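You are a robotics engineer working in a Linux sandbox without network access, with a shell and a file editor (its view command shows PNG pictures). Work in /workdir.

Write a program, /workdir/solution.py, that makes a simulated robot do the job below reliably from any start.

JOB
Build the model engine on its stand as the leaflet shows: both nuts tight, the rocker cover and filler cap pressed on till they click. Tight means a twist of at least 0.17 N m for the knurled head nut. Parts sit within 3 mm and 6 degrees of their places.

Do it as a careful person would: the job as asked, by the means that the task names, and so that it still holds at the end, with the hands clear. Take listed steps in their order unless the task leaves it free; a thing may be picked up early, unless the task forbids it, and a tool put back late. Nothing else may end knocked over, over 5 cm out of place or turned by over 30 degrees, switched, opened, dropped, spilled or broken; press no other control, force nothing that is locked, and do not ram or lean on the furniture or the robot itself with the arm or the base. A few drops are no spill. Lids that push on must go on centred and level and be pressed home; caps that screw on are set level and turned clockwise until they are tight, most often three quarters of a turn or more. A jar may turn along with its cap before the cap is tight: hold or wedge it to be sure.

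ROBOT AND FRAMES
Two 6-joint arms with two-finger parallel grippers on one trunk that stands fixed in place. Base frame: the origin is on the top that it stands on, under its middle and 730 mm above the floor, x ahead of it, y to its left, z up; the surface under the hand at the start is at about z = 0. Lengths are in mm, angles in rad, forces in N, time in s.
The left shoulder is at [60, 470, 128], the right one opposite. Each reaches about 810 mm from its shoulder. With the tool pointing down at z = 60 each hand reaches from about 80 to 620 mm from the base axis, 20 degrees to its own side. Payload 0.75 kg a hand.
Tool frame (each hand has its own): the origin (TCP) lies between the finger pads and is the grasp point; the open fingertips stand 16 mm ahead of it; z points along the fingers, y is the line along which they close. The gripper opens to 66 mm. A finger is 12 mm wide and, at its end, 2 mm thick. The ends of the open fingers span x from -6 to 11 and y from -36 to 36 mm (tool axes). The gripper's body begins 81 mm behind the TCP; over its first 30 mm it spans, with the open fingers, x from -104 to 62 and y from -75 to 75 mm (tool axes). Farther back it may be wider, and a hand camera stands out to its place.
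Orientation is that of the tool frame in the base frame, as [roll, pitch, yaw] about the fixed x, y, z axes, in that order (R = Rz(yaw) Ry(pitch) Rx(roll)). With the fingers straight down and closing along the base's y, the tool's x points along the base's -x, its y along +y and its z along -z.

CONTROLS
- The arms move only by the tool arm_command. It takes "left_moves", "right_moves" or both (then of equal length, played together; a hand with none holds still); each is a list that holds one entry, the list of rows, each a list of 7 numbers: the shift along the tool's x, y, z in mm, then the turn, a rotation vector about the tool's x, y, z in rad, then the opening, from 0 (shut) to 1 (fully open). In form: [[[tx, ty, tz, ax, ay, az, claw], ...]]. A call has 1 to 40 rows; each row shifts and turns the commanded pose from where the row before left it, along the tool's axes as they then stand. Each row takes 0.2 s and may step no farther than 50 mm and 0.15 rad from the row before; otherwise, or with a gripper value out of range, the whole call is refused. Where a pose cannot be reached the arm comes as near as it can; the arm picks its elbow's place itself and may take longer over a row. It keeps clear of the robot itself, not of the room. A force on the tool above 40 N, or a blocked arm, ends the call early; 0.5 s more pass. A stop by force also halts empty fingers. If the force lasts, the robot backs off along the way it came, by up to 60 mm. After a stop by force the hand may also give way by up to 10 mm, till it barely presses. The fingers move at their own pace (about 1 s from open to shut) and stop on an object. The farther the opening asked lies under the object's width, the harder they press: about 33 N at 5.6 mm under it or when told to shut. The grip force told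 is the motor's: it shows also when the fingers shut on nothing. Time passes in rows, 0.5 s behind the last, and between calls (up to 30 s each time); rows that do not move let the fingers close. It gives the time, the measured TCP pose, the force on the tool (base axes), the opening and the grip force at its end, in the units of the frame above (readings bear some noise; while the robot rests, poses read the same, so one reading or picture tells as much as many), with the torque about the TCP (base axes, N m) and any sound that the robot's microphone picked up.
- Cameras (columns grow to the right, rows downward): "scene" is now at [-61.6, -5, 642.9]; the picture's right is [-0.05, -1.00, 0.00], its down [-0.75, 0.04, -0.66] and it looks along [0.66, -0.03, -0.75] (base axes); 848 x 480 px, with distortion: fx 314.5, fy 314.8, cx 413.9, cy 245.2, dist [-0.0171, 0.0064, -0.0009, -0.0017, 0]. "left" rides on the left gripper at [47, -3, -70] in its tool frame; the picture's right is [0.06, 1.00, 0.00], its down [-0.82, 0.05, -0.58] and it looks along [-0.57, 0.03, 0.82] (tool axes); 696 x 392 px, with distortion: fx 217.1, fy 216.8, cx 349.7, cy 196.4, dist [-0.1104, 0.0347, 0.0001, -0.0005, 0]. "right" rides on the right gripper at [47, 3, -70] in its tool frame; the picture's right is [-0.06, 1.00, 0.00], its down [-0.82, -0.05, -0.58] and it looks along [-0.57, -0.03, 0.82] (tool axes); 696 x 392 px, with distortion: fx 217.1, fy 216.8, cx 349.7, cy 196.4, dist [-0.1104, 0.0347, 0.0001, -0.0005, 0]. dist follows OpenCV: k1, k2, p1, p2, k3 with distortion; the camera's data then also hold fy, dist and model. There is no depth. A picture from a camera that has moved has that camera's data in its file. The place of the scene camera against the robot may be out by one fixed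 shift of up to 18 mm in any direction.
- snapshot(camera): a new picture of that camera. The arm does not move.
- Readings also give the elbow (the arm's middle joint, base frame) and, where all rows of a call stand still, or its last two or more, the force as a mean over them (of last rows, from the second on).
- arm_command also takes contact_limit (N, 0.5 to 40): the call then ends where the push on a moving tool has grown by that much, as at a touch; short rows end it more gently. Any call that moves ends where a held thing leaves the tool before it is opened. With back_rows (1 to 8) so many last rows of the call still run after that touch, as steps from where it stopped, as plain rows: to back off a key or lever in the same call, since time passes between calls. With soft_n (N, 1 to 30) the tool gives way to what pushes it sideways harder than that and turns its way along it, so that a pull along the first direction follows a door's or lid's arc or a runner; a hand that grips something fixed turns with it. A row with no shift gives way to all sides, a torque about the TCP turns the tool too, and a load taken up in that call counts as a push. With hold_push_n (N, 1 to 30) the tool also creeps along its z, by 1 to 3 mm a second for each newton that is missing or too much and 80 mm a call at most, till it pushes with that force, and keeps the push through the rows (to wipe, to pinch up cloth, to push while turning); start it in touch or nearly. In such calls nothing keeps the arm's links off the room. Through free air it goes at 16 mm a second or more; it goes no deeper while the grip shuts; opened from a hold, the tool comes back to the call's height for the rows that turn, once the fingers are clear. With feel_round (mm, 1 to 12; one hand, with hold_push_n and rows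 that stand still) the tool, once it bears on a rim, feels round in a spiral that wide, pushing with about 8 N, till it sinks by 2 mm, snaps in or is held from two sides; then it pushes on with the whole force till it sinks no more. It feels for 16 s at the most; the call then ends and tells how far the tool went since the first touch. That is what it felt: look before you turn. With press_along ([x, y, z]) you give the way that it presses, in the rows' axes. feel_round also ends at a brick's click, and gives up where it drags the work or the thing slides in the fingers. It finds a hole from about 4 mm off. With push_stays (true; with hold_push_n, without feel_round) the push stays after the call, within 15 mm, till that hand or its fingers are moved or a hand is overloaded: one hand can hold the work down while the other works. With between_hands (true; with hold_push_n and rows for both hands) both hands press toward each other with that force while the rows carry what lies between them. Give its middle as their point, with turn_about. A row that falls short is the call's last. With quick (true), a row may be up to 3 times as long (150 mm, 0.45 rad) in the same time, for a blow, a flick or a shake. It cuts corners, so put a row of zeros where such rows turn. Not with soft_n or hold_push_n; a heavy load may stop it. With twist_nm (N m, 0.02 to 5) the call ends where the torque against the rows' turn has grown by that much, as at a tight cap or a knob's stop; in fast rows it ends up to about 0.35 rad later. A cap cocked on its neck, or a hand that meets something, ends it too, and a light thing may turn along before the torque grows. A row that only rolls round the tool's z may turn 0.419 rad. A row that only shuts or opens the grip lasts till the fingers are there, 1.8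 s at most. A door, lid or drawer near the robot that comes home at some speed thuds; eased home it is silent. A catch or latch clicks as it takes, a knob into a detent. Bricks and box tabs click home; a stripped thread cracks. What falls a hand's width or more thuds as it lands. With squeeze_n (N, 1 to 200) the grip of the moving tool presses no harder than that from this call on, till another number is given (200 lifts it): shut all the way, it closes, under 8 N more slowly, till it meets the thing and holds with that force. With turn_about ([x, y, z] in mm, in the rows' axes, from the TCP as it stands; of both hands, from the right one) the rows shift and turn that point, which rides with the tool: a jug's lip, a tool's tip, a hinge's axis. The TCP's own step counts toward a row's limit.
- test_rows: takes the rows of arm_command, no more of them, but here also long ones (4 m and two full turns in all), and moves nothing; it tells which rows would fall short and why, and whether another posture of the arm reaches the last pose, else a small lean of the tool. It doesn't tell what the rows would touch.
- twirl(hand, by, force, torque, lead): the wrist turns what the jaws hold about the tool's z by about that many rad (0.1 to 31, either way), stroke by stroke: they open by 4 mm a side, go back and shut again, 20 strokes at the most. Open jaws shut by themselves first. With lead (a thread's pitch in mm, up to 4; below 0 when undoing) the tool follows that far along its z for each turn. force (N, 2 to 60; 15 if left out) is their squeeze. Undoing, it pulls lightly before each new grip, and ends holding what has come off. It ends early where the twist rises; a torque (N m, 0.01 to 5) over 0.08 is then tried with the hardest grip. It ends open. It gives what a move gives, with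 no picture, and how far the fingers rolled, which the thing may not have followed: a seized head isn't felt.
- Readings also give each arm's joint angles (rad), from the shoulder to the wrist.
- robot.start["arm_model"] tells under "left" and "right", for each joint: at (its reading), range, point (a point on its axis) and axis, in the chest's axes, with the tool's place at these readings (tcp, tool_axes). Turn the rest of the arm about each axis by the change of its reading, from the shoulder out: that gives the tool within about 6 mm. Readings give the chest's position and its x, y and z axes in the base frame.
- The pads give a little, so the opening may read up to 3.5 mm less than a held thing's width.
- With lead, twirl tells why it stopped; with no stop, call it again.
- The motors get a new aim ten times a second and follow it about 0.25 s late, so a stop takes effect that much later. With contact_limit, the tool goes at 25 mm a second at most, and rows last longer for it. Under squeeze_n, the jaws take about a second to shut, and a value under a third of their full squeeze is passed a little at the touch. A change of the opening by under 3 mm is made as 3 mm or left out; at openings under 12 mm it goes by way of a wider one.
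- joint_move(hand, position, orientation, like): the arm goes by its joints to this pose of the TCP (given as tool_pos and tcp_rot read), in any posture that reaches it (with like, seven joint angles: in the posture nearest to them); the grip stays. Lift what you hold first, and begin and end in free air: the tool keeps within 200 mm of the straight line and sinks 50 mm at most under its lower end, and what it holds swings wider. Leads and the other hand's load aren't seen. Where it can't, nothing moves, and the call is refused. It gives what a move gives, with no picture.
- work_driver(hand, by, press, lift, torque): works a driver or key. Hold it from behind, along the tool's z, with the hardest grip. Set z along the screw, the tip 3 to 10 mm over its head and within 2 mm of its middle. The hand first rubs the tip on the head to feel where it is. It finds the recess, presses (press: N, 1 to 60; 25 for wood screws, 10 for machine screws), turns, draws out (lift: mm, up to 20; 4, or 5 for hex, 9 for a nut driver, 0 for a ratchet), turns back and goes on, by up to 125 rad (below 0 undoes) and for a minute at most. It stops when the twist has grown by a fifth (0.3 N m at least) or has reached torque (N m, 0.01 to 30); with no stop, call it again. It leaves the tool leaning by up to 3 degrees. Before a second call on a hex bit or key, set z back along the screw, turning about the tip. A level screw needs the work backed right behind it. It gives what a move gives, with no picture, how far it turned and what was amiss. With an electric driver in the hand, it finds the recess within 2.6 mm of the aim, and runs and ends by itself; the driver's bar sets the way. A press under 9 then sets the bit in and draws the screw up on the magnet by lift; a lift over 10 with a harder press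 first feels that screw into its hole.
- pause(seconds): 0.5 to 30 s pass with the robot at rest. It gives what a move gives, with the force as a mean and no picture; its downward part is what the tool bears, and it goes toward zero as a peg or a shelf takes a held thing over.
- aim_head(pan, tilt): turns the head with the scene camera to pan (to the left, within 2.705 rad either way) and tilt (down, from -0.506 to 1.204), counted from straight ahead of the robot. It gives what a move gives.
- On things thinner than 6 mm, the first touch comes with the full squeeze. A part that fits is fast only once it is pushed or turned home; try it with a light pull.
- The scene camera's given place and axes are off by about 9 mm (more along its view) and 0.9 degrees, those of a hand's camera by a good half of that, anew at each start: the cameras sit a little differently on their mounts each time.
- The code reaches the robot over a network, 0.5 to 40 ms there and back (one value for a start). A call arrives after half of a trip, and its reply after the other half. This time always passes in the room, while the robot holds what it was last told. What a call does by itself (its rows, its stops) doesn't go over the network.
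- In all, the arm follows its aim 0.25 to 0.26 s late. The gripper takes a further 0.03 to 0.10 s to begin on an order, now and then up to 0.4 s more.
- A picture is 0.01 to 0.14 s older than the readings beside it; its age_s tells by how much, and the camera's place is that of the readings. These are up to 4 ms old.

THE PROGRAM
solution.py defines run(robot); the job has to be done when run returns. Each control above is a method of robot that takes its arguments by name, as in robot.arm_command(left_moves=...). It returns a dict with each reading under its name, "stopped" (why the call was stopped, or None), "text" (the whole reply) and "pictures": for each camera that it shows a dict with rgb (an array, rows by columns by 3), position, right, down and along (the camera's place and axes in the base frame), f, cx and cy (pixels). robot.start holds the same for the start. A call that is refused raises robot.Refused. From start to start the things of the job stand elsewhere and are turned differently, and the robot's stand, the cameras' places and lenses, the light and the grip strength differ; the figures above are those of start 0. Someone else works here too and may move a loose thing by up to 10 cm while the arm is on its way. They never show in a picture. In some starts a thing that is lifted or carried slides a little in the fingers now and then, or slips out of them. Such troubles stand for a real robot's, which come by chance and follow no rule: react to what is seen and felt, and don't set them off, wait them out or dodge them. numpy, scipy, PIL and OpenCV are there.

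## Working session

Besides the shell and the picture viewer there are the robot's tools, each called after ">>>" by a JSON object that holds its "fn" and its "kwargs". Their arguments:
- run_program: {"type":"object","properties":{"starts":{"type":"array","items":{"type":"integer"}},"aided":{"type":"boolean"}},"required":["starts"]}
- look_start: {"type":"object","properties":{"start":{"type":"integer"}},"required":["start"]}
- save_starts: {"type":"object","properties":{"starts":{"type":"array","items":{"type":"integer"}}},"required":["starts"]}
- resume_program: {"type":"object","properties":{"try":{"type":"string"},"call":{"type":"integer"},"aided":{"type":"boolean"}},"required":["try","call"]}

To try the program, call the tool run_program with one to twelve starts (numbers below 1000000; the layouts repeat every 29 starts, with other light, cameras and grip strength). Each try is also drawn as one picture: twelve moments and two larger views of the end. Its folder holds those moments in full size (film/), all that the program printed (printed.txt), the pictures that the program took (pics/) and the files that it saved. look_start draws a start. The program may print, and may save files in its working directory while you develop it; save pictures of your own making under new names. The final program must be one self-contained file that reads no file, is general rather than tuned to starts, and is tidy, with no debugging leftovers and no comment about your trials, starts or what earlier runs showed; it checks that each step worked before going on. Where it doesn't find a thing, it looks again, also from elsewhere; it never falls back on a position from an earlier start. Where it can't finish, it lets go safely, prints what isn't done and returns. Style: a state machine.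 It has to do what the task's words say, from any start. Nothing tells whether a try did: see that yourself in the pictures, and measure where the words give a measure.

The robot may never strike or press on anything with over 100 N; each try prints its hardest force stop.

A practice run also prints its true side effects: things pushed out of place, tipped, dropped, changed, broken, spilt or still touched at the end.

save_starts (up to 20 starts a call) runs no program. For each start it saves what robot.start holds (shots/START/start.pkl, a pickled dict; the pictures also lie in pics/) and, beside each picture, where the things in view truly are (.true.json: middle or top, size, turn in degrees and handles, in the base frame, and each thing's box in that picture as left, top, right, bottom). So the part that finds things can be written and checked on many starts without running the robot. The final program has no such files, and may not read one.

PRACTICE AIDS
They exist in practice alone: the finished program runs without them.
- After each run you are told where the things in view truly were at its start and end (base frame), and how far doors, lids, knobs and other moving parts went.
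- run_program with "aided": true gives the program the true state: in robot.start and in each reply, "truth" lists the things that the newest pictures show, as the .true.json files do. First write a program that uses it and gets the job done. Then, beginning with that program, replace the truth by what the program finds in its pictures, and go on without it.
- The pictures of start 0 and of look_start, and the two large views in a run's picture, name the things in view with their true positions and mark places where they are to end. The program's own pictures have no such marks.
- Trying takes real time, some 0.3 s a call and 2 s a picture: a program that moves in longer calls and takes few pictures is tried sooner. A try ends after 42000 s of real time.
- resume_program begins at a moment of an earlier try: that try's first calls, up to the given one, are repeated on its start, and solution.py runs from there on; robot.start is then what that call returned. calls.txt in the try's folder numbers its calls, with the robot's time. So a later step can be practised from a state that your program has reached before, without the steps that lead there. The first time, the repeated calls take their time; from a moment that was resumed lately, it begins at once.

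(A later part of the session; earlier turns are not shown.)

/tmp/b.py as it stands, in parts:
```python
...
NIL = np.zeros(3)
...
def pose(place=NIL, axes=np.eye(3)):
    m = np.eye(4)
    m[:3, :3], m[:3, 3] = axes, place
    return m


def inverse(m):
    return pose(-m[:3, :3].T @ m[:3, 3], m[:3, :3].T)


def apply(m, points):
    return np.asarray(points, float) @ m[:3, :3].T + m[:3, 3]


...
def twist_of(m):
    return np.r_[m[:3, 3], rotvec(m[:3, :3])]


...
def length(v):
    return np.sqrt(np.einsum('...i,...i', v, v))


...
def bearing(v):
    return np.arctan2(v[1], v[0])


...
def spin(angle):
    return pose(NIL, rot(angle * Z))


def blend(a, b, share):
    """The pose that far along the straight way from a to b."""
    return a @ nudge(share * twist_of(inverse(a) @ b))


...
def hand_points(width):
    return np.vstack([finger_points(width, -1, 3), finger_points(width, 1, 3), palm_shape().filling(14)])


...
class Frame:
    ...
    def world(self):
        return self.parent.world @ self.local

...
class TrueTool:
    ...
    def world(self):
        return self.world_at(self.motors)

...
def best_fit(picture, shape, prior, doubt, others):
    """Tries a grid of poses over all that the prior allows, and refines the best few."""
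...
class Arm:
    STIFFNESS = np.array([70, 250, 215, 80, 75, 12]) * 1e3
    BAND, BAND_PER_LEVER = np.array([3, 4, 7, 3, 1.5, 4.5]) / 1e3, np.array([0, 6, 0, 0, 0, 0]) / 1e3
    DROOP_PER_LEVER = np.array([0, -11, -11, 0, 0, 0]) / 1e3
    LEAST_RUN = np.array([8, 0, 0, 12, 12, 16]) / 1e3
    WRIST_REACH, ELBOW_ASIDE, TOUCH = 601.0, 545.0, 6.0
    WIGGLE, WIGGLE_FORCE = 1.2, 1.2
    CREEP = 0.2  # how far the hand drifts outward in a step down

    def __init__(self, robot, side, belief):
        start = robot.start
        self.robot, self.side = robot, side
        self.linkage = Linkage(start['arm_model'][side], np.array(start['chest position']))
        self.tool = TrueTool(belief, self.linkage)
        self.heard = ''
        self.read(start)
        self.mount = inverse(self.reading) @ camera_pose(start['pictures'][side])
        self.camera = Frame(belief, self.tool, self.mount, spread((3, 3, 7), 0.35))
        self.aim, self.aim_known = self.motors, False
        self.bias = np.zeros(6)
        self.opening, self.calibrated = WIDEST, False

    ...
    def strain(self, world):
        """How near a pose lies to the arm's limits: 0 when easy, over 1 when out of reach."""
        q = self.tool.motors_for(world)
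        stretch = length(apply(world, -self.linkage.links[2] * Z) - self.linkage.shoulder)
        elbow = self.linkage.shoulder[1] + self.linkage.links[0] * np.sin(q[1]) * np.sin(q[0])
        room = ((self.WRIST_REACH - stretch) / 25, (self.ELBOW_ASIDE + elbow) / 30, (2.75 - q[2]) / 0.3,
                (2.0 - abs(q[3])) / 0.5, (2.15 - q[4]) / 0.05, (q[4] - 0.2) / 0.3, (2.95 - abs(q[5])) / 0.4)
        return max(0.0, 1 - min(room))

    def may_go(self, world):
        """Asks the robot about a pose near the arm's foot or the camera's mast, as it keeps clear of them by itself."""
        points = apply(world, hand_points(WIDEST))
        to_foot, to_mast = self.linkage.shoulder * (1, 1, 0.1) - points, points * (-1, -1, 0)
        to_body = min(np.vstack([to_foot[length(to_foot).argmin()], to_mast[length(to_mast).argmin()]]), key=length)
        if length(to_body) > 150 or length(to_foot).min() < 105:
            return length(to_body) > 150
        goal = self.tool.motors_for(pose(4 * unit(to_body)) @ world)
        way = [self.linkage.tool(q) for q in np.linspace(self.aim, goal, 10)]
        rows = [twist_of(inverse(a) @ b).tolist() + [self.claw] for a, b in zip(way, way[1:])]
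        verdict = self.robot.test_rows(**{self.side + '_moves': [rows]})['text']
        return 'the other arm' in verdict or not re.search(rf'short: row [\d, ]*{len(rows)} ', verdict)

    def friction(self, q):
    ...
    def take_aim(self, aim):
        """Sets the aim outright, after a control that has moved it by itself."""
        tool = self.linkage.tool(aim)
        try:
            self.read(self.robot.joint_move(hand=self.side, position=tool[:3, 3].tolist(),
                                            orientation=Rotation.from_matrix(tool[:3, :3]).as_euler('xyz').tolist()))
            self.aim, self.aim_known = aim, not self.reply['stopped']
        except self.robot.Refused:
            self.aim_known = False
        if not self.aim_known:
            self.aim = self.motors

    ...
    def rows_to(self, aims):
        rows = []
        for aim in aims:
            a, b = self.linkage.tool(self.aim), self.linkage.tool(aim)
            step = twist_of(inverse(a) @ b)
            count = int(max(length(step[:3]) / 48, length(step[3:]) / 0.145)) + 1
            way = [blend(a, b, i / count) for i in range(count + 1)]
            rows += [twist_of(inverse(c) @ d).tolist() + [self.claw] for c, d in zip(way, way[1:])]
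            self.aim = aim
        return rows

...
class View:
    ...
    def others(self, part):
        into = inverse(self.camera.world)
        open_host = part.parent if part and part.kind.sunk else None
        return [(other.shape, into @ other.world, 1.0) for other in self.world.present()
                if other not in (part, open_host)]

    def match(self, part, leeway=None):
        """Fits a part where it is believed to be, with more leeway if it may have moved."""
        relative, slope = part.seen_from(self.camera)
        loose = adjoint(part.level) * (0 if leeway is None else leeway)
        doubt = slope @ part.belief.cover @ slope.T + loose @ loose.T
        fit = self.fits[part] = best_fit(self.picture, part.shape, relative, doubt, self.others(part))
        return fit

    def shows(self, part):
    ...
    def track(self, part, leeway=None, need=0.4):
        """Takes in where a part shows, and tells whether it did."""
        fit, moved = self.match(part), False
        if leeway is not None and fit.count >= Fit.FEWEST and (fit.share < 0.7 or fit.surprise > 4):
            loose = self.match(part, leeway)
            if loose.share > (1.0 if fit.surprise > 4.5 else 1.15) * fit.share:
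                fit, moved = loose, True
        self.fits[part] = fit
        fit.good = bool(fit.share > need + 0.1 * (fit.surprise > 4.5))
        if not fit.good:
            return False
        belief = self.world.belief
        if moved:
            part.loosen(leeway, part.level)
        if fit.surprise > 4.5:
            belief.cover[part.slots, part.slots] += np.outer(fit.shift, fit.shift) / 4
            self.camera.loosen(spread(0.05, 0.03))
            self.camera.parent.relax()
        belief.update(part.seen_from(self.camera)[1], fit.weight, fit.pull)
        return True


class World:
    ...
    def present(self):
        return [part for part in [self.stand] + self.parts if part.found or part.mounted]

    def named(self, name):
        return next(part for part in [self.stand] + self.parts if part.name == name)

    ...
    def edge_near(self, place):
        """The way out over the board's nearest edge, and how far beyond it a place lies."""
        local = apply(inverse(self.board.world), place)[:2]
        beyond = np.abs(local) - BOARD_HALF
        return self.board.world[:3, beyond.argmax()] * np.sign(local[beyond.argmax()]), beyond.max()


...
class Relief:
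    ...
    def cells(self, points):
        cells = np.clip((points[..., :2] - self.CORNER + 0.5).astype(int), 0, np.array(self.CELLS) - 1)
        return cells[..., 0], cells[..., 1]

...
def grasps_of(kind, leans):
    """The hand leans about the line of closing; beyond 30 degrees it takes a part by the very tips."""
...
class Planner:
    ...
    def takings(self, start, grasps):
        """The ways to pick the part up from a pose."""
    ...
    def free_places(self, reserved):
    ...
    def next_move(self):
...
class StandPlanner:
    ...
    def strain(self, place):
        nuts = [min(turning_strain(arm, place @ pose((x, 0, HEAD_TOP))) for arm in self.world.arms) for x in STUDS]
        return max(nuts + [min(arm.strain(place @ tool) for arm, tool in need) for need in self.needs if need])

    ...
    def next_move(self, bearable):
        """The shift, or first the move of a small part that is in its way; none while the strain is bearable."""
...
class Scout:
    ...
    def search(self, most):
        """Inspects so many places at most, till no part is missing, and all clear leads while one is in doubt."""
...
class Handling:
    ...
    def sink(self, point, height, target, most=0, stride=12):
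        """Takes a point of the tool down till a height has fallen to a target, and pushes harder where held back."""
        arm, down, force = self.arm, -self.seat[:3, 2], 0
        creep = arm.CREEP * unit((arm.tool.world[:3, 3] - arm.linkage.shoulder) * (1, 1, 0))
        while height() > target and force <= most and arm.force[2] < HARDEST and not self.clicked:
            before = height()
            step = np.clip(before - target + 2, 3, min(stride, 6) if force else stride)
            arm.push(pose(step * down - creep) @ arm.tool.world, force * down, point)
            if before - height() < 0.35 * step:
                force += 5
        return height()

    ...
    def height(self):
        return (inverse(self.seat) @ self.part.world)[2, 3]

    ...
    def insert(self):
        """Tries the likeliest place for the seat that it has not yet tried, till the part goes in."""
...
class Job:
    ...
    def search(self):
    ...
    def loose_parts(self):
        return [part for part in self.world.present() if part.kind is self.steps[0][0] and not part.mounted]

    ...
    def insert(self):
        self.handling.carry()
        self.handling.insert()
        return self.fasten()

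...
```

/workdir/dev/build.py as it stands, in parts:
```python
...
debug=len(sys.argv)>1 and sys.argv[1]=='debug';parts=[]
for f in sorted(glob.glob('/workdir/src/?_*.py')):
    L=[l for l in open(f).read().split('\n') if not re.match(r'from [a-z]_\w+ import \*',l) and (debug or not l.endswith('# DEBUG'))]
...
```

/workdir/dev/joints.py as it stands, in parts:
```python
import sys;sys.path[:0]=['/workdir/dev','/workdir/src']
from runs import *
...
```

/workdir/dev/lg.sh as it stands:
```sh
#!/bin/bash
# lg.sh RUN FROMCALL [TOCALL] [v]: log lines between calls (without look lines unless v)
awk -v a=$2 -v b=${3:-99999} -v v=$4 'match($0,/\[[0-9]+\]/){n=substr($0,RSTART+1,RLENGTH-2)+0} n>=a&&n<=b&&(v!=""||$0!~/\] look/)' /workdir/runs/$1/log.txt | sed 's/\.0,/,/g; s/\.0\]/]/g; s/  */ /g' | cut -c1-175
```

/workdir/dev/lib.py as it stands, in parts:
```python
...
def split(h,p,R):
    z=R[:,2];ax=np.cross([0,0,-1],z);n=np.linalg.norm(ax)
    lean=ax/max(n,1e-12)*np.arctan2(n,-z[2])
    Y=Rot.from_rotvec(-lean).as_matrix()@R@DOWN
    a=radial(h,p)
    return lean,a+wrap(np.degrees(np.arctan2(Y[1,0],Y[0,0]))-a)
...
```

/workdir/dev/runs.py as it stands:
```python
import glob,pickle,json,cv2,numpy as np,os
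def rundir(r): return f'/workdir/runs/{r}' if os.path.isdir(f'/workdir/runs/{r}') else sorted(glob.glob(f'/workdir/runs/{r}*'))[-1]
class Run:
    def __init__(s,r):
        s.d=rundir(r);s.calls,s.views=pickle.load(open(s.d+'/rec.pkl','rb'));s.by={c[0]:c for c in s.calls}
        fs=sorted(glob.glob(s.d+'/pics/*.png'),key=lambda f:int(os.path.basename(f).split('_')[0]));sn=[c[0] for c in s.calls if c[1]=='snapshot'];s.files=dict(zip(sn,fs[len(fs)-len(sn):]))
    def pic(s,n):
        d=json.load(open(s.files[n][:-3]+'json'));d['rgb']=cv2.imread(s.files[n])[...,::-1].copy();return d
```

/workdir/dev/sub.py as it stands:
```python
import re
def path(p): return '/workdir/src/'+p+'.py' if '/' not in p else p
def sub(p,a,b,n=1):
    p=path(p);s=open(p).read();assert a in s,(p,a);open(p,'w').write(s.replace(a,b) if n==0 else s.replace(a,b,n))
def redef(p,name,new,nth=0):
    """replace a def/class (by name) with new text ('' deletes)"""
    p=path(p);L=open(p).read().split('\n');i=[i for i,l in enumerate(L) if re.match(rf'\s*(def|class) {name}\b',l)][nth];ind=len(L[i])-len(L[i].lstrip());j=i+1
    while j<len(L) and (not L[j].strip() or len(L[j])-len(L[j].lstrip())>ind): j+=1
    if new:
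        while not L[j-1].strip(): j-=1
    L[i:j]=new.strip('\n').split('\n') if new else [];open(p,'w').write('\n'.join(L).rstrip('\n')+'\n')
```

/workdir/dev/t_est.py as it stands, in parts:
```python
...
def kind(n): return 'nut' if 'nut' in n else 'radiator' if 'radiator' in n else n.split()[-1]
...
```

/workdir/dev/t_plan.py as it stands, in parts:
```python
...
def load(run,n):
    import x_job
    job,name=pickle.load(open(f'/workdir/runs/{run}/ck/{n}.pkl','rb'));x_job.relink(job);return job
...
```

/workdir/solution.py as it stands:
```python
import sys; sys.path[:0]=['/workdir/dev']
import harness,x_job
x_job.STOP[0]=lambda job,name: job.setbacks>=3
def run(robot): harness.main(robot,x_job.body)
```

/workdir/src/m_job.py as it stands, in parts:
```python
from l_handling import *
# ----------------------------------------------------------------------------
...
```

```bash
cd /workdir && dev/lg.sh 036_start123 530 640 | cut -c1-100 | head -50; dev/lg.sh 036_start127 384 400 v | cut -c1-120
```

```text
 align [0. 0. 0.] [ 1.1 -0.9 -0. ] 0.4 10.9
 align [0. 0. 0.] [ 1.4 -1.3 -0. ] -0.1 4.5
 align [0. 0. 0.] [ 0.2 -0.7 0. ] -0.1 5.5
 sink 5.0 F0 -> 37.8 [ 0.5 -0.9 0. ] [ 3.9 -10.5 0.5]
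 sink 5.0 F0 -> 36.0 [ 0.6 -1.2 0. ] [ 4.7 -9.4 2.6]
 sink 5.0 F0 -> 35.2 [ 0.6 -1.4 0. ] [ 3.7 -8. 2.2]
 thread 11.1 0.9 [ 0.8 -1.3 0. ]
 rim 0.5 [ 0.7 -1.3 0. ] -> 0.2 [ 0.8 -1.4 0. ] 0.1
 align [-0.2 0.2 0. ] [ 0.3 -0.8 0. ] 0.0 6.8
 align [-0.2 0.2 0. ] [-0.5 -0.4 0. ] 0.3 5.8
 sink 5.0 F0 -> 39.6 [-0.5 -0.5 0. ] [ 4.8 -10. 1. ]
 thread 15.3 0.5 [-0.5 -0.9 0. ]
 rim 4.7 [-0.5 -0.9 0. ] -> 2.3 [ 0.3 -1.9 0. ] 0.3
 align [0.2 0.5 0. ] [ 0.7 0.3 -0. ] 0.0 5.8
 sink 5.0 F0 -> 38.0 [ 1.3 0.7 -0. ] [ 4.4 -10. 1.7]
 sink 5.0 F0 -> 37.8 [ 1.6 0. -0. ] [ 4.7 -9.1 1.3]
 thread 13.5 0.6 [ 1.7 -0.3 -0. ]
 rim 3.0 [ 1.7 -0.3 -0. ] -> 1.5 [ 2.3 -1. -0. ] 0.6
 align [-0.5 0.8 0. ] [-0.4 -0.1 0. ] -0.2 7.4
 align [-0.5 0.8 0. ] [-0.4 0.8 -0. ] -0.0 6.8
 sink 5.0 F0 -> 41.4 [ 0.1 1.6 -0. ] [ 4.8 -9.1 1.9]
 thread 17.0 0.7 [ 0.3 1.6 -0. ]
 rim 6.5 [ 0.3 1.6 -0. ] -> 6.5 [ 0.3 1.6 -0. ] 0.7
 align [-1.5 0. 0. ] [-0.4 0.3 0. ] 0.2 6.3
 align [-1.5 0. 0. ] [-1.4 -0.2 0. ] 0.3 6.9
 sink 5.0 F0 -> 37.6 [-1.5 0.8 0. ] [ 4.2 -8.9 1.5]
 sink 5.0 F0 -> 35.6 [-1.6 1. 0. ] [ 4.4 -8.8 1.8]
 sink 5.0 F0 -> 35.5 [-1.7 0.9 0. ] [ 4.4 -8.5 3.2]
 thread 11.2 0.3 [-1.6 0.6 0. ]
 rim 0.8 [-1.7 0.7 0. ] -> 0.4 [-1.5 0.5 0. ] 0.8
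 [385] look l piston:52,0.88,0.4 stand:79,0.41,0.9 block:80,0.88,2.2
 [387] look l piston:51,0.85,0.3 stand:80,0.52,1.0 block:86,0.83,1.4
 align [0. 0. 0.] [ 0.2 0.5 -0. ] -0.0 5.7
 sink 11.7 F0 -> 21.2 [-0.7 0.6 -0. ] [ 5.6 -8.6 -0.6]
 sink 3.0 F0 -> 18.6 [-0.4 0.7 -0. ] [ 6. -10. 0.2]
 sink 4.1 F0 -> 15.9 [-0.4 0.5 -0. ] [ 5.2 -7.9 1.8]
 [391] look l piston:43,0.93,0.1 stand:36,0.67,2.2 block:94,0.43,1.9
 end 16.2 [-2.7 7.3 0. ] 0.2
 [392] look l piston:34,0.95,0.3 stand:37,0.67,2.9 block:100,0.44,2.9
 rim -8.9 [-1.6 6.7 0. ] -> -8.9 [-1.6 6.7 0. ] -0.8
 [394] look l piston:51,0.85,0.3 stand:78,0.48,1.1 block:68,0.68,4.5
 [396] look l piston:52,0.89,0.2 stand:81,0.38,1.0! block:85,0.83,6.7
 align [-0.2 -0.2 0. ] [ 1. -4.2 0. ] 0.0 8.9
 [398] look l piston:52,0.88,0.2 stand:77,0.44,3.5 block:80,0.87,3.4
 align [-0.2 -0.2 0. ] [-0.4 -0.9 -0. ] -0.0 10.3
 sink 12.0 F0 -> 26.2 [-1.2 -1.6 -0. ] [ 2.4 -3.3 1.4]
 sink 7.2 F0 -> 26.5 [-0.8 -3. 0. ] [ 4.5 -6.1 5.5]
 sink 6.0 F5 -> 26.4 [-0.8 -3. 0. ] [ 4. -5.8 8.9]
 sink 6.0 F10 -> 26.4 [-0.3 -2.5 0. ] [ 1.8 -2.3 11.5]
```

```bash
cd /workdir && cat > /tmp/e.py <<'E'
import sys; sys.path.insert(0,'dev')
from sub import *
sub('h_world',"""        fit = self.fits[part] = best_fit(self.picture, part.shape, relative, doubt, self.others(part))
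        return fit
""","""        return best_fit(self.picture, part.shape, relative, doubt, self.others(part))

    def vouched_for(self, part):
        \"\"\"Whether a large part that is mounted on it shows clearly where it should.\"\"\"
        fits = (self.match(other) for other in self.world.present() if other.parent is part and other.kind.spans_studs)
        return any(fit.count > 50 and fit.share > 0.7 and fit.surprise < 3 for fit in fits)
""")
sub('h_world',"if loose.share > (1.0 if fit.surprise > 4.5 else 1.15) * fit.share:","if loose.share > (1.0 if fit.surprise > 4.5 else 1.15) * fit.share and not self.vouched_for(part):")
sub('l_handling',"while height() > target and force <= most and arm","while height() > target and force <= max(most, 2.5) and arm")
sub('l_handling',"""                force += 5
        return height()""","""                force += 2.5 if force < 5 else 5
            elif force < 5:
                force = 0
        return height()""")
sub('g_arm',"""        room = ((self.WRIST_REACH - stretch) / 25, (self.ELBOW_ASIDE + elbow) / 30, (2.75 - q[2]) / 0.3,
""","""        room = ((self.WRIST_REACH - stretch) / 25, (self.ELBOW_ASIDE + elbow) / 30, (to_mast - self.MAST_ASIDE) / 30,
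                (2.75 - q[2]) / 0.3, """)
sub('g_arm',"""(2.75 - q[2]) / 0.3,                 (2.0 - abs(q[3])) / 0.5, (2.15 - q[4]) / 0.05, (q[4] - 0.2) / 0.3, (2.95 - abs(q[5])) / 0.4)""","""(2.75 - q[2]) / 0.3, (2.0 - abs(q[3])) / 0.5, (2.15 - q[4]) / 0.05, (q[4] - 0.2) / 0.3,
                (2.95 - abs(q[5])) / 0.4)""")
sub('g_arm',"""        stretch = length(apply(world, -self.linkage.links[2] * Z) - self.linkage.shoulder)
""","""        wrist = apply(world, -self.linkage.links[2] * Z)
        stretch = length(wrist - self.linkage.shoulder)
        to_mast = length(np.linspace(self.linkage.shoulder, wrist, 25)[:, :2] - self.MAST).min()
""")
sub('g_arm',"    WIGGLE, WIGGLE_FORCE","    MAST, MAST_ASIDE = np.array([-60.0, 0.0]), 95.0\n    WIGGLE, WIGGLE_FORCE")
sub('g_arm',"        if not self.aim_known:\n            self.take_aim(self.motors +","        if not self.aim_known and self.has_room():\n            self.take_aim(self.motors +")
sub('g_arm',"""        rows = [twist_of(inverse(a) @ b).tolist() + [self.claw] for a, b in zip(way, way[1:])]
        verdict = self.robot.test_rows(**{self.side + '_moves': [rows]})['text']
        return 'the other arm' in verdict or not re.search(rf'short: row [\\d, ]*{len(rows)} ', verdict)
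""","""        verdict = self.test(way)
        return 'the other arm' in verdict or not re.search(rf'short: row [\\d, ]*{len(way) - 1} ', verdict)

    def has_room(self):
        \"\"\"Whether the arm is free all round: where it is not, a move by its joints would take another posture.\"\"\"
        way = [pose(14 * side) @ self.reading for side in (NIL, X, -X, Y, -Y, -Z)]
        return 'would meet' not in self.test(way) and self.motors[4] < 2.14

    def test(self, way):
        return self.robot.test_rows(**{self.side + '_moves': [self.rows_along(way)]})['text']

    def rows_along(self, way):
        return [twist_of(inverse(a) @ b).tolist() + [self.claw] for a, b in zip(way, way[1:])]
""")
sub('g_arm',"""            way = [blend(a, b, i / count) for i in range(count + 1)]
            rows += [twist_of(inverse(c) @ d).tolist() + [self.claw] for c, d in zip(way, way[1:])]
""","""            rows += self.rows_along([blend(a, b, i / count) for i in range(count + 1)])
""")
E
python3 /tmp/e.py; python3 dev/build.py final /tmp/b.py; python3 - <<'E'
import sys,glob,re,collections;sys.path[:0]=['/workdir/dev','/workdir/src']
from runs import *
C=collections.Counter()
for f in glob.glob('runs/03*/rec.pkl'):
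    for n,name,k,r,t,dt in Run(f.split('/')[1]).calls:
        for l in r['text'].split('\n'):
            if 'short' in l: C[name,re.sub(r'[\d.,]+ ?','',l.replace('left','X').replace('right','X'))[:150]]+=1
for k,v in C.most_common(): print(v,k)
st=pickle.load(open('shots/26/start.pkl','rb'));print(st['arm_model']['left']['range'])
E
ls shots | tr '\n' ' '
```

```text
lines 2742 unused [] long []
841 ('test_rows', 'X hand would fall short: row (row : the arm would meet the other arm; short by mm and rad; no clear posture reaches the last pose from here; it does w')
401 ('test_rows', 'X hand would fall short: row (row : the arm would meet the other arm; short by mm and rad; another posture of the arm reaches the last pose)')
90 ('test_rows', 'X hand would fall short: row (row : the arm would meet the other arm; short by mm and rad; no clear posture reaches the last pose from here)')
27 ('test_rows', "X hand would fall short: row (row : the arm would meet the robot's body; short by mm and rad; no clear posture reaches the last pose from here; it doe")
7 ('test_rows', "X hand would fall short: row (row : the arm would meet the robot's body; short by mm and rad; another posture of the arm reaches the last pose)")
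2 ('arm_command', "X hand out of reachapproached as far as the arm can: row (row : the arm would meet the robot's body; short by mm and rad)")
[[-3.05433, 3.05433], [-1.81514, 1.22173], [0.0, 0.0], [0.03491, 3.10669], [-3.05433, 3.05433], [-1.8326, 2.19911], [-3.05433, 3.05433]]
0 1 10 11 12 13 14 15 16 17 18 19 2 20 21 22 23 24 25 26 27 28 29 3 30 31 4 5 5000 5001 5002 5003 5004 5005 5006 5007 5008 5009 5010 5011 5012 5013 5014 5015 5016 5017 5018 5019 58 59 6 7 8 9 
```

```bash
cd /workdir && (OMP_NUM_THREADS=1 python3 dev/t_plan.py $(seq 0 14) > /tmp/p1.txt &  OMP_NUM_THREADS=1 python3 dev/t_plan.py $(seq 15 28) > /tmp/p2.txt; wait); cat /tmp/p1.txt /tmp/p2.txt | sed 's/  */ /g' | cut -c1-230
```

```text
0 ilter:r4.5/30
1 iston:T90l5.3/40,52>r0.5/0 iston:T90l4.5/38,52>r0.5/0
2 MOVE piston 4s left 1.1 [40. 88.] -3 MOVE stand 3s right 8.1 [-15.5 58. ] -24 nut:T180r9.7/38,52>T90l4.0/45,45>r0.7/1
3 MOVE stand 5s right 4.7 [-21. -36.4] -24
4 eaner:T25r2.0/10,15>r1.0/10
5 MOVE stand 2s right 3.7 [-7.8 29. ] -12 iator:l3.0/41 block:l3.2/41
6 MOVE stand 5s right 4.3 [-21. 36.4] -24 iston:T90l4.2/45,45>l1.0/10 iston:T90l8.1/22,22>T90l4.2/45,45>l1.2/0
7 MOVE stand 7s right 3.7 [-19.3 -5.2] -24 ilter:T90l5.6/45,45>l2.2/20
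8 ilter:T90l7.9/15,15>T90l5.0/45,45>l1.9/10
9 iston:T90l4.0/38,52>r0.5/0 iston:T90l4.5/38,52>r0.5/0
10 iator:l3.6/40 ilter:l4.3/0,0>r3.4/0 iston:T90l4.4/45,45>l1.2/10
11 MOVE stand 10s right 3.0 [-26. -15.] 0 block:l3.0/30 iston:T90l4.5/38,52>r0.5/0 cover:T12r2.3/12,0>r0.8/0
12 iston:T90r7.2/0,0>T90r3.6/45,45>r0.5/0 eaner:T25r2.0/10,15>r1.0/10
13
14 MOVE stand 4s right 3.5 [-17.3 10. ] 12
15
16 MOVE stand 6s right 3.6 [-42. 0.] 0 iston:T90r5.7/33,53>r0.5/0 eaner:T14r2.0/6,8>r1.1/10
17 iston:T90l4.5/38,52>r0.5/0
18 MOVE stand 8s right 3.1 [-19.3 -5.2] -12 cover:T18r2.8/18,0>r0.8/0
19 iston:T90l4.4/38,52>r0.5/0
20 MOVE stand 6s right 5.3 [-40.6 10.9] 12 ilter:l3.0/0,0>r2.0/20 stack:T90r5.4/47,45>r1.4/10
21 MOVE stand 6s left 4.7 [-40.6 10.9] 0 cover:T10r1.7/10,0>r0.7/0
22 ilter:l3.3/0 nut:T54r2.9/9,45>r0.7/0
23
24 r cap:T38r1.7/23,15>r0.5/0
25
26
27
28 iston:T90l5.1/40,52>l0.7/0
```

>>> {"fn": "run_program", "kwargs": {"starts": [117,122], "aided": true}}

```text
start 117: the program ran to its end; ended at 400 s after 397 calls; force stops 0; side effects: none; picture: runs/037_start117/film.png
truly, at the start (base frame, mm): engine display stand middle [362.0, -39.0, 70.0], turned -90.0 degrees; model engine block middle [477.0, 165.0, 30.0], turned -90.0 degrees; model piston middle [537.0, 209.0, 12.0], turned 149.0 degrees; model piston middle [245.0, 355.0, 10.0], turned 3.0 degrees; model piston middle [462.0, 353.0, 10.0], turned 179.0 degrees; model piston middle [206.0, 103.0, 21.0], turned -42.0 degrees; model head gasket middle [392.0, 165.0, 19.0], turned -90.0 degrees; model cylinder head middle [461.0, -252.0, 28.0], turned -90.0 degrees; model air cleaner middle [353.0, -255.0, 18.0], turned 146.0 degrees; model exhaust stack middle [335.0, -387.0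, 39.0], turned -18.0 degrees; model radiator core middle [452.0, 283.0, 54.0], turned -90.0 degrees; model oil filter middle [288.0, 197.0, 26.0], turned 82.0 degrees; knurled head nut middle [242.0, -359.0, 16.0], turned 175.0 degrees; knurled head nut middle [380.0, -359.0, 16.0], turned -161.0 degrees; model rocker cover middle [234.0, -62.0, 21.0], turned -122.0 degrees; model filler cap middle [500.0, -445.0, 7.0], turned -148.0 degrees
truly, at the end (base frame, mm): engine display stand middle [363.0, -39.0, 70.0], turned -90.0 degrees; model engine block middle [362.0, -47.0, 74.0], turned 90.0 degrees; model piston middle [361.0, -35.0, 75.0], turned 89.0 degrees; model piston middle [245.0, 355.0, 10.0], turned 3.0 degrees; model piston middle [462.0, 353.0, 10.0], turned 179.0 degrees; model piston middle [362.0, -10.0, 82.0], turned -42.0 degrees; model head gasket middle [392.0, 165.0, 19.0], turned -90.0 degrees; model cylinder head middle [461.0, -252.0, 28.0], turned -90.0 degrees; model air cleaner middle [353.0, -255.0, 18.0], turned 146.0 degrees; model exhaust stack middle [335.0, -387.0, 39.0], turned -18.0 degrees; model radiator core middle [363.0, 50.0, 70.0], turned -90.0 degrees; model oil filter middle [321.0, 5.0, 42.0], turned -52.0 degrees; knurled head nut middle [242.0, -359.0, 16.0], turned 175.0 degrees; knurled head nut middle [380.0, -359.0, 16.0], turned -161.0 degrees; model rocker cover middle [234.0, -62.0, 21.0], turned -122.0 degrees; model filler cap middle [500.0, -445.0, 7.0], turned -148.0 degrees
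LEFT ['piston', 'piston', 'gasket', 'head', 'nut', 'nut', 'rocker cover', 'filler cap', 'exhaust stack', 'air cleaner'] the piston is out of reach

start 122: the program ran to its end; ended at 1077 s after 1395 calls; force stops 0; side effects: none; picture: runs/037_start122/film.png
truly, at the start (base frame, mm): engine display stand middle [334.0, -77.0, 70.0], turned -161.0 degrees; model engine block middle [477.0, 165.0, 30.0], turned -90.0 degrees; model piston middle [299.0, 362.0, 10.0], turned -180.0 degrees; model piston middle [552.0, 320.0, 10.0], turned -92.0 degrees; model piston middle [226.0, 147.0, 21.0], turned 66.0 degrees; model piston middle [321.0, 77.0, 21.0], turned -141.0 degrees; model head gasket middle [392.0, 165.0, 19.0], turned -90.0 degrees; model cylinder head middle [461.0, -252.0, 28.0], turned -90.0 degrees; model air cleaner middle [353.0, -308.0, 18.0], turned 86.0 degrees; model exhaust stack middle [222.0, -313.0, 39.0], turned 44.0 degrees; model radiator core middle [452.0, 283.0, 54.0], turned -90.0 degrees; model oil filter middle [228.0, 214.0, 26.0], turned 6.0 degrees; knurled head nut middle [270.0, -232.0, 16.0], turned 149.0 degrees; knurled head nut middle [418.0, -409.0, 16.0], turned -89.0 degrees; model rocker cover middle [308.0, -404.0, 21.0], turned -69.0 degrees; model filler cap middle [252.0, -396.0, 16.0], turned 131.0 degrees
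truly, at the end (base frame, mm): engine display stand middle [313.0, -46.0, 70.0], turned 179.0 degrees; model engine block middle [305.0, -45.0, 74.0], turned -1.0 degrees; model piston middle [293.0, -45.0, 75.0], turned 70.0 degrees; model piston middle [355.0, 280.0, 21.0], turned -180.0 degrees; model piston middle [343.0, -45.0, 82.0], turned 122.0 degrees; model piston middle [318.0, -45.0, 75.0], turned -141.0 degrees; model head gasket middle [392.0, 165.0, 19.0], turned -90.0 degrees; model cylinder head middle [461.0, -252.0, 28.0], turned -90.0 degrees; model air cleaner middle [353.0, -308.0, 18.0], turned 86.0 degrees; model exhaust stack middle [222.0, -313.0, 39.0], turned 44.0 degrees; model radiator core middle [402.0, -47.0, 70.0], turned -1.0 degrees; model oil filter middle [358.0, -5.0, 42.0], turned -2.0 degrees; knurled head nut middle [270.0, -232.0, 16.0], turned 149.0 degrees; knurled head nut middle [418.0, -409.0, 16.0], turned -89.0 degrees; model rocker cover middle [308.0, -404.0, 21.0], turned -69.0 degrees; model filler cap middle [252.0, -396.0, 16.0], turned 131.0 degrees
LEFT ['piston', 'gasket', 'head', 'nut', 'nut', 'rocker cover', 'filler cap', 'exhaust stack', 'air cleaner'] the piston could not be brought to its place
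```

```bash
cd /workdir && for d in runs/037_*; do dev/brief.sh $(basename $d); done
```

```text
++++++ SEARCH[27,t56]i+i+i+i+i+i+i+ii+i+i+
[59] adiator l0.6 [0,0] aaaa RIM-0.4 aa end -0.3 [0.6 -0.4] 0.1 |0.81
[106]  filter l1.9 [20,20] aaaa end -2.3 [1.1 -0.4] 0.1 |0.93
[139] block l2.2 [20,20] aaa t5.0/0.2 t-0.7/0.3 t-7.0/0.6 end 0.5 [0.3 -0.4] 0.2 |0.88
[234] piston l1.3 [10,10] aaa end 15.3 [-0.1 0.3] 0.0 |0.96
[272] piston l1.8 [20,20] aa end 16.2 [-0.4 -1.1] 0.4 |0.95 !!the piston is out of reach RECOVER[332,t349] SEARCH[332,t349]i+i+ !!the piston is out of reach RECOVER[365,t372] SEARCH[365,t372]i+i+ !!the piston is out of reach RECOVER[397,t399]
STOPPED BY TEST
Given up (the piston is out of reach). Not done: piston, piston, gasket, head, nut, nut, rocker cover, filler cap, exhaust stack, air cleaner
END 397 398.6 633 34
++++++ SEARCH[27,t58]i+i+i+i+i+i+ii+i+i+i+iiiiiiiiiiiiii+
[129] adiator r4.3 [10,10]  DRAG[139,t308]
[145] adiator l2.9 [40,40] aa end 0.3 [4.6 -0.6] 1.5 RIM-10.1 aa end 0.4 [4.5 -0.7] 1.5 RIM-9.8 aaa end -1.9 [0.9 1.6] 3.6 |0.9
[201]  filter l1.8 [10,10] a end 0.2 [0.5 -0.7] 0.1 |0.71
[233] block l2.4 [30,30] aaa t4.7/0.6 t0.4/1.2 t-1.6/2.0 t-3.8/2.5 t-5.2/3.3 t-2.6/0.4 t-4.8/1.1 t-7.2/1.5 end 0.5 [1.4 -0.9] 1.4 |0.88
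[306] piston l1.8 [20,20] aa RIM0.6 aaaaaa end 14.6 [0.3 -0.1] 0.1 |0.84[0.1 -0.4 1.8 0.2 0. 0. ]
[359] piston l1.3 [10,10] aaaa end 15.7 [0. -0. -0.] 0.1 |0.97
[425] piston l4.3 [45,45]  SET_DOWN[436,t617]
[449] piston l1.1 [10,10] aaaaaa end 16.0 [-0. -0.3] 0.1 |0.94
[519] piston l5.6 [31,46]  SET_DOWN[533,t689]
[551] piston l1.3 [11,10]  SEARCH[555,t704]i+
[646] piston l9.7 [45,45]  SEARCH[650,t720]i+
[743] piston l9.6 [45,45]  SEARCH[747,t747]i+
[838] piston l9.6 [45,45]  SEARCH[842,t765]i+
[933] piston l9.6 [45,45]  SEARCH[937,t783]i+
[1028] piston l9.6 [45,45]  SEARCH[1032,t809]i+
[1123] piston l9.6 [45,45]  SEARCH[1127,t835]i+
[1213] piston l9.6 [45,45]  SEARCH[1217,t849]i+
[1305] piston l9.6 [45,45]  SEARCH[1309,t872]iiiiiiiiiiiiiiiiiiiiiiii+ FINISH[1394,t1072]
Given up (the piston could not be brought to its place). Not done: piston, gasket, head, nut, nut, rocker cover, filler cap, exhaust stack, air cleaner
END 1395 1076.9 1497 106
```

```bash
cd /workdir && dev/lg.sh 037_start117 305 366 | cut -c1-170; python3 - <<'E'
import sys;sys.path[:0]=['/workdir/dev','/workdir/src']
from runs import Run
for n,name,k,r,t,dt in Run('037_start117').calls:
    if 305<n<=320 and name=='test_rows': print(n,list(k)[0],r['text'][:250].replace('\n',' '))
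E
dev/lg.sh 037_start122 519 745 v| cut -c1-170
```

```text
 sink 12.0 F0 -> 11.2 [0. 0. 0.] [1. 1.2 1.7]
 sink 12.0 F0 -> 0.2 [0. 0. 0.] [ 1.1 -0.1 4.3]
== [308] t=347 real=578 CHECK piston me [360.3 -34.2 74.8] z62.8 y-60.7 T0.0 | true [362, -35, 75] [63, 87] y89.0 T0
 share 0.95
 seated True [-0.2 -0.3 -0.2 0.1 -0.1 0. ]
 seated True [-0.2 -0.3 -0.2 0.1 -0.1 0. ]
== [310] t=349 real=583 CHOOSE piston 
Setback: the piston is out of reach
== [332] t=349 real=585 RECOVER piston 
== [332] t=349 real=585 SEARCH piston 
 inspect [239.6 345.4 13.8]
 sight [('piston', 90, 0.65), ('piston', 90, 0.65), ('piston', 90, 0.65), ('piston', 90, 0.43)]
 sight [('piston', 90, 0.71), ('piston', 90, 0.71), ('piston', 90, 0.71), ('piston', 90, 0.71)]
 ADOPT piston 0.71 True me [241.4 355.9 11.4] z11.1 y93.6 T88.6 | true [245, 355, 10] [-4, 24] y3.0 T90
 inspect [457.6 346.9 13.9]
 sight [('piston', 90, 0.84), ('piston', 90, 0.83), ('piston', 90, 0.37)]
 sight [('piston', 90, 0.74), ('piston', 90, 0.74), ('piston', 90, 0.74), ('piston', 90, 0.74)]
 ADOPT piston 0.74 True me [458.4 356.2 11.3] z11.3 y-90.8 T90.1 | true [462, 353, 10] [-4, 24] y179.0 T90
== [342] t=372 real=607 CHOOSE piston 
Setback: the piston is out of reach
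== [365] t=372 real=609 RECOVER piston 
== [365] t=372 real=609 SEARCH piston 
311 left_moves every row is in reach
312 left_moves every row is in reach
313 left_moves every row is in reach
314 left_moves every row is in reach
315 left_moves left hand would fall short: row 9 (row 9: the arm would meet the robot's body; short by 16.0 mm and 0.122 rad; no clear posture reaches the last pose from here; it does with the tool turned by [0.0, 0.262, -0.07] rad about the base axes)
316 left_moves every row is in reach
317 left_moves left hand would fall short: row 9 (row 9: the arm would meet the robot's body; short by 27.0 mm and 0.209 rad; no clear posture reaches the last pose from here; it does with the tool turned by [0.192, 0.175, -0.017] rad about the base axes)
318 left_moves every row is in reach
319 left_moves left hand would fall short: row 9 (row 9: the arm would meet the robot's body; short by 11.0 mm and 0.105 rad; no clear posture reaches the last pose from here; it does with the tool turned by [-0.192, 0.157, -0.087] rad about the base axes)
320 left_moves every row is in reach
== [519] t=673 real=1058 PICK piston me [545.3 322.6 11. ] z11.2 y-3.5 T90.9 | true [552, 320, 10] [-4, 24] y-92.0 T90
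 move piston left cost 5.6 mounts False lean [31, 46] goal [355.3 282.2 11.3] T14
 [521] look l piston:76,0.48,1.3
 [523] look l piston:76,0.50,1.6
 [525] look l piston:73,0.42,0.9
 [531] look l piston:48,0.34,1.2!
 [533] look l piston:50,0.33,1.0!
== [533] t=689 real=1072 SET_DOWN piston me [546.2 321.9 46.9] z47.4 y-1.8 T92.2 | true [553, 319, 46] [31, 60] y-94.0 T90
 [535] look l piston:48,0.25,0.6! gasket:34,0.96,0.4
 sink 4.0 F0 -> 8.4 [ 85. 325.7 -1.2] [ 1.1 -1.3 8. ]
 sink 4.0 F2.5 -> 8.3 [ 85. 325.6 -1.2] [ 1.1 0.2 10.5]
 [541] look l piston:75,0.41,2.9 gasket:82,0.92,0.9
== [541] t=700 real=1093 CHOOSE piston me [355.1 282.4 16.1] z4.1 y135.1 T0.9 | true [355, 280, 21] [9, 33] y-180.0 T180
== [551] t=700 real=1095 PICK piston me [355.1 282.4 16.1] z4.1 y135.1 T0.9 | true [355, 280, 21] [9, 33] y-180.0 T180
 move piston left cost 1.3 mounts True lean [11, 10] goal [270.3 -43.4 84.9] T0
 [553] look l piston:77,0.36,2.0! gasket:22,0.94,0.6
 [555] look l piston:74,0.38,2.3! gasket:16,0.96,0.5
== [555] t=704 real=1099 SEARCH piston me [355.1 282.4 16.1] z4.1 y135.1 T0.9 | true [355, 280, 21] [9, 33] y-180.0 T180
 [557] look s board:305,0.85,0.3 stand:208,0.74,0.8 diator:80,0.90,0.5 block:212,0.77,0.9 gasket:224,0.90,0.3 head:302,0.85,0.2 cover:120,0.69,0.3
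 inspect [354.5 280.8 13.9]
 [559] look l board:70,0.53,0.5 gasket:129,0.91,0.2
 sight [('piston', 180, 0.51), ('piston', 90, 0.33), ('piston', 90, 0.29), ('piston', 90, 0.19)]
 [561] look l board:43,0.89,0.3 gasket:25,0.97,0.7
 sight [('piston', 180, 0.5), ('piston', 90, 0.16), ('piston', 90, 0.16), ('piston', 90, 0.15)]
 ADOPT piston 0.50 True me [355.7 281.3 20.5] z32.5 y178.8 T180.0 | true [355, 280, 21] [9, 33] y-180.0 T180
== [561] t=714 real=1110 CHOOSE piston me [355.7 281.3 20.5] z32.5 y178.8 T180.0 | true [355, 280, 21] [9, 33] y-180.0 T180
== [646] t=714 real=1119 PICK piston me [355.7 281.3 20.5] z32.5 y178.8 T180.0 | true [355, 280, 21] [9, 33] y-180.0 T180
 move piston left cost 9.7 mounts False lean [45, 45] goal [264.2 185.8 18.9] T90
 [648] look l piston:43,0.47,3.7 gasket:171,0.91,5.0
 [650] look l piston:46,0.39,3.1! gasket:124,0.94,1.5
== [650] t=720 real=1124 SEARCH piston me [355.9 280.6 21. ] z33.0 y178.8 T180.0 | true [355, 280, 21] [9, 33] y-180.0 T180
 [652] look s board:305,0.85,0.2 stand:215,0.75,0.6 diator:80,0.89,0.2 block:211,0.77,0.6 gasket:224,0.90,0.5 head:302,0.85,0.2 cover:120,0.71,0.2
 inspect [354.7 278.7 13.8]
 [654] look l board:75,0.52,0.4 gasket:141,0.87,1.3
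 sight [('piston', 90, 0.4), ('piston', 180, 0.33), ('piston', 90, 0.31), ('piston', 90, 0.23)]
 [656] look l board:58,0.88,0.6 gasket:177,0.92,0.6
 sight [('piston', 90, 0.25), ('piston', 180, 0.23), ('piston', 90, 0.23), ('piston', 90, 0.21)]
 [658] look l board:46,0.91,0.8 gasket:66,0.97,0.6
 sight [('piston', 180, 0.5), ('piston', 90, 0.14), ('piston', 90, 0.12), ('piston', 90, 0.12)]
 ADOPT piston 0.50 True me [355.7 281.4 20.5] z32.5 y-179.7 T180.0 | true [355, 280, 21] [9, 33] y-180.0 T180
== [658] t=741 real=1142 CHOOSE piston me [355.7 281.4 20.5] z32.5 y-179.7 T180.0 | true [355, 280, 21] [9, 33] y-180.0 T180
== [743] t=741 real=1151 PICK piston me [355.7 281.4 20.5] z32.5 y-179.7 T180.0 | true [355, 280, 21] [9, 33] y-180.0 T180
 move piston left cost 9.6 mounts False lean [45, 45] goal [264.3 185.7 18.9] T90
 [745] look l piston:44,0.43,1.2 gasket:185,0.91,0.5
```

```bash
cd /workdir && cat > /tmp/d.py <<'E'
import sys;sys.path[:0]=['/workdir/dev','/workdir/src']
sys.argv=sys.argv[:1]
from t_plan import *
job=load('037_start117',310);w=job.world;k,seat=job.steps[0];print(w.board.world[:3,3],bearing(w.board.world[:3,0])/DEG)
for p in job.loose_parts():
    pl=Planner(w,p,w.named('block').world@pose(seat));G=grasps_of(k,np.arange(-180,180,7.5))
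    print(p.middle,p.world[:3,2],w.edge_near(p.middle))
    print(' take',[(m.arm.side[0],-180+7.5*G.index(m.grasp),round(float(m.cost),1)) for m in pl.takings(p.world,G)])
    print(' places',np.array(pl.free_places(())))
    m=pl.next_move();print(m.cost)
    a=w.arms[0];start=p.world@spin(bearing(p.world[2]))
    for lean in (-90,90,52.5,-52.5):
        g=grasps_of(k,[lean])[0]
        for t in k.alike:
            T=start@t@g.tool
            if T[2,2]<-.6 and abs(T[2,1])<.35:
                P=apply(T,hand_points(34))+3*Z;gap=P[:,2]-pl.relief.maps[0][pl.relief.cells(P)];print('  ',lean,T[2,1].round(2),a.strain(T),gap.min().round(1),P[gap.argmin()])
E
OMP_NUM_THREADS=1 python3 /tmp/d.py
```

```text
[360.2 -45.8   0.2] 0.3838164222549703
[241.4 355.8  11.2] [-0.1  1.   0. ] (array([-0.,  1., -0.]), np.float64(22.338499751248833))
 take [('l', -142.5, 2.6), ('l', -135.0, 1.5), ('l', -127.5, 1.2), ('l', -120.0, 0.9), ('l', -112.5, 0.6), ('l', -105.0, 0.5), ('l', -97.5, 0.5), ('l', -90.0, 0.4), ('l', -82.5, 0.4), ('l', -75.0, 0.4), ('l', -67.5, 1.1), ('l', -60.0, 1.1), ('l', -52.5, 1.1), ('l', 45.0, 1.2), ('l', 52.5, 1.2), ('l', 60.0, 1.2), ('l', 67.5, 0.4), ('l', 75.0, 0.4), ('l', 82.5, 0.3), ('l', 90.0, 0.3), ('l', 97.5, 0.3), ('l', 105.0, 0.3), ('l', 112.5, 0.3), ('l', 120.0, 0.3), ('l', 127.5, 0.2), ('l', 135.0, 1.0)]
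 places []
inf
   -90 -0.26 0.2510490015757152 4.5 [224.5 352.8   4.5]
   -90 -0.0 0.0 9.2 [224.6 352.8   9.2]
   -90 0.26 0.0 4.5 [258.6 354.8   4.5]
   90 0.0 0.0 9.2 [222.6 351.7   9.2]
   90 -0.26 0.0 4.5 [258.6 353.8   4.5]
   90 0.26 0.14608892330014922 4.5 [224.6 351.8   4.5]
   52.5 0.0 0.2729063015946048 6.6 [224.1 360.5   6.6]
   52.5 -0.26 0.0 1.9 [257.4 362.5   1.9]
   52.5 0.26 0.7684390397171272 1.9 [224.7 360.5   1.9]
   -52.5 -0.26 0.7683065150628856 1.3 [224.8 361.3   1.3]
   -52.5 -0.0 0.2807551133452707 6.0 [224.1 361.3   6. ]
   -52.5 0.26 0.0 1.3 [257.2 363.3   1.3]
[457.7 355.4   9.8] [ 0.  1. -0.] (array([-0.,  1., -0.]), np.float64(20.53097858666132))
 take [('l', -142.5, 3.2), ('l', -135.0, 1.2), ('l', -127.5, 0.4), ('l', -120.0, 0.4), ('l', -112.5, 0.4), ('l', -105.0, 0.4), ('l', -97.5, 0.4), ('l', -90.0, 0.4), ('l', -82.5, 0.4), ('l', -75.0, 0.4), ('l', -67.5, 0.3), ('l', -60.0, 0.3), ('l', -52.5, 0.3), ('l', -45.0, 0.5), ('l', 45.0, 0.4), ('l', 52.5, 0.4), ('l', 60.0, 0.4), ('l', 67.5, 0.4), ('l', 75.0, 0.4), ('l', 82.5, 0.4), ('l', 90.0, 0.3), ('l', 97.5, 0.3), ('l', 105.0, 0.3), ('l', 112.5, 0.3), ('l', 120.0, 0.3), ('l', 127.5, 0.5), ('l', 135.0, 1.1)]
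 places []
inf
   -90 -0.26 0.0 2.9 [440.7 366.4   2.9]
   -90 -0.0 0.0 7.6 [440.8 366.5   7.6]
   -90 0.26 0.0 2.9 [474.8 366.1   2.9]
   90 0.0 0.0 7.7 [440.8 365.5   7.7]
   90 -0.26 0.0 2.9 [474.8 365.1   2.9]
   90 0.26 0.0 2.9 [440.7 365.4   2.9]
   52.5 0.0 0.0 5.1 [440.7 361.2   5.1]
   52.5 -0.26 0.0 0.5 [474.1 360.8   0.5]
   52.5 0.26 0.0 0.5 [441.4 361.1   0.5]
   -52.5 -0.26 0.0 -0.1 [441.5 361.8  -0.1]
   -52.5 -0.0 0.0 4.5 [440.7 361.9   4.5]
   -52.5 0.26 0.0 -0.1 [474.  361.6  -0.1]
```

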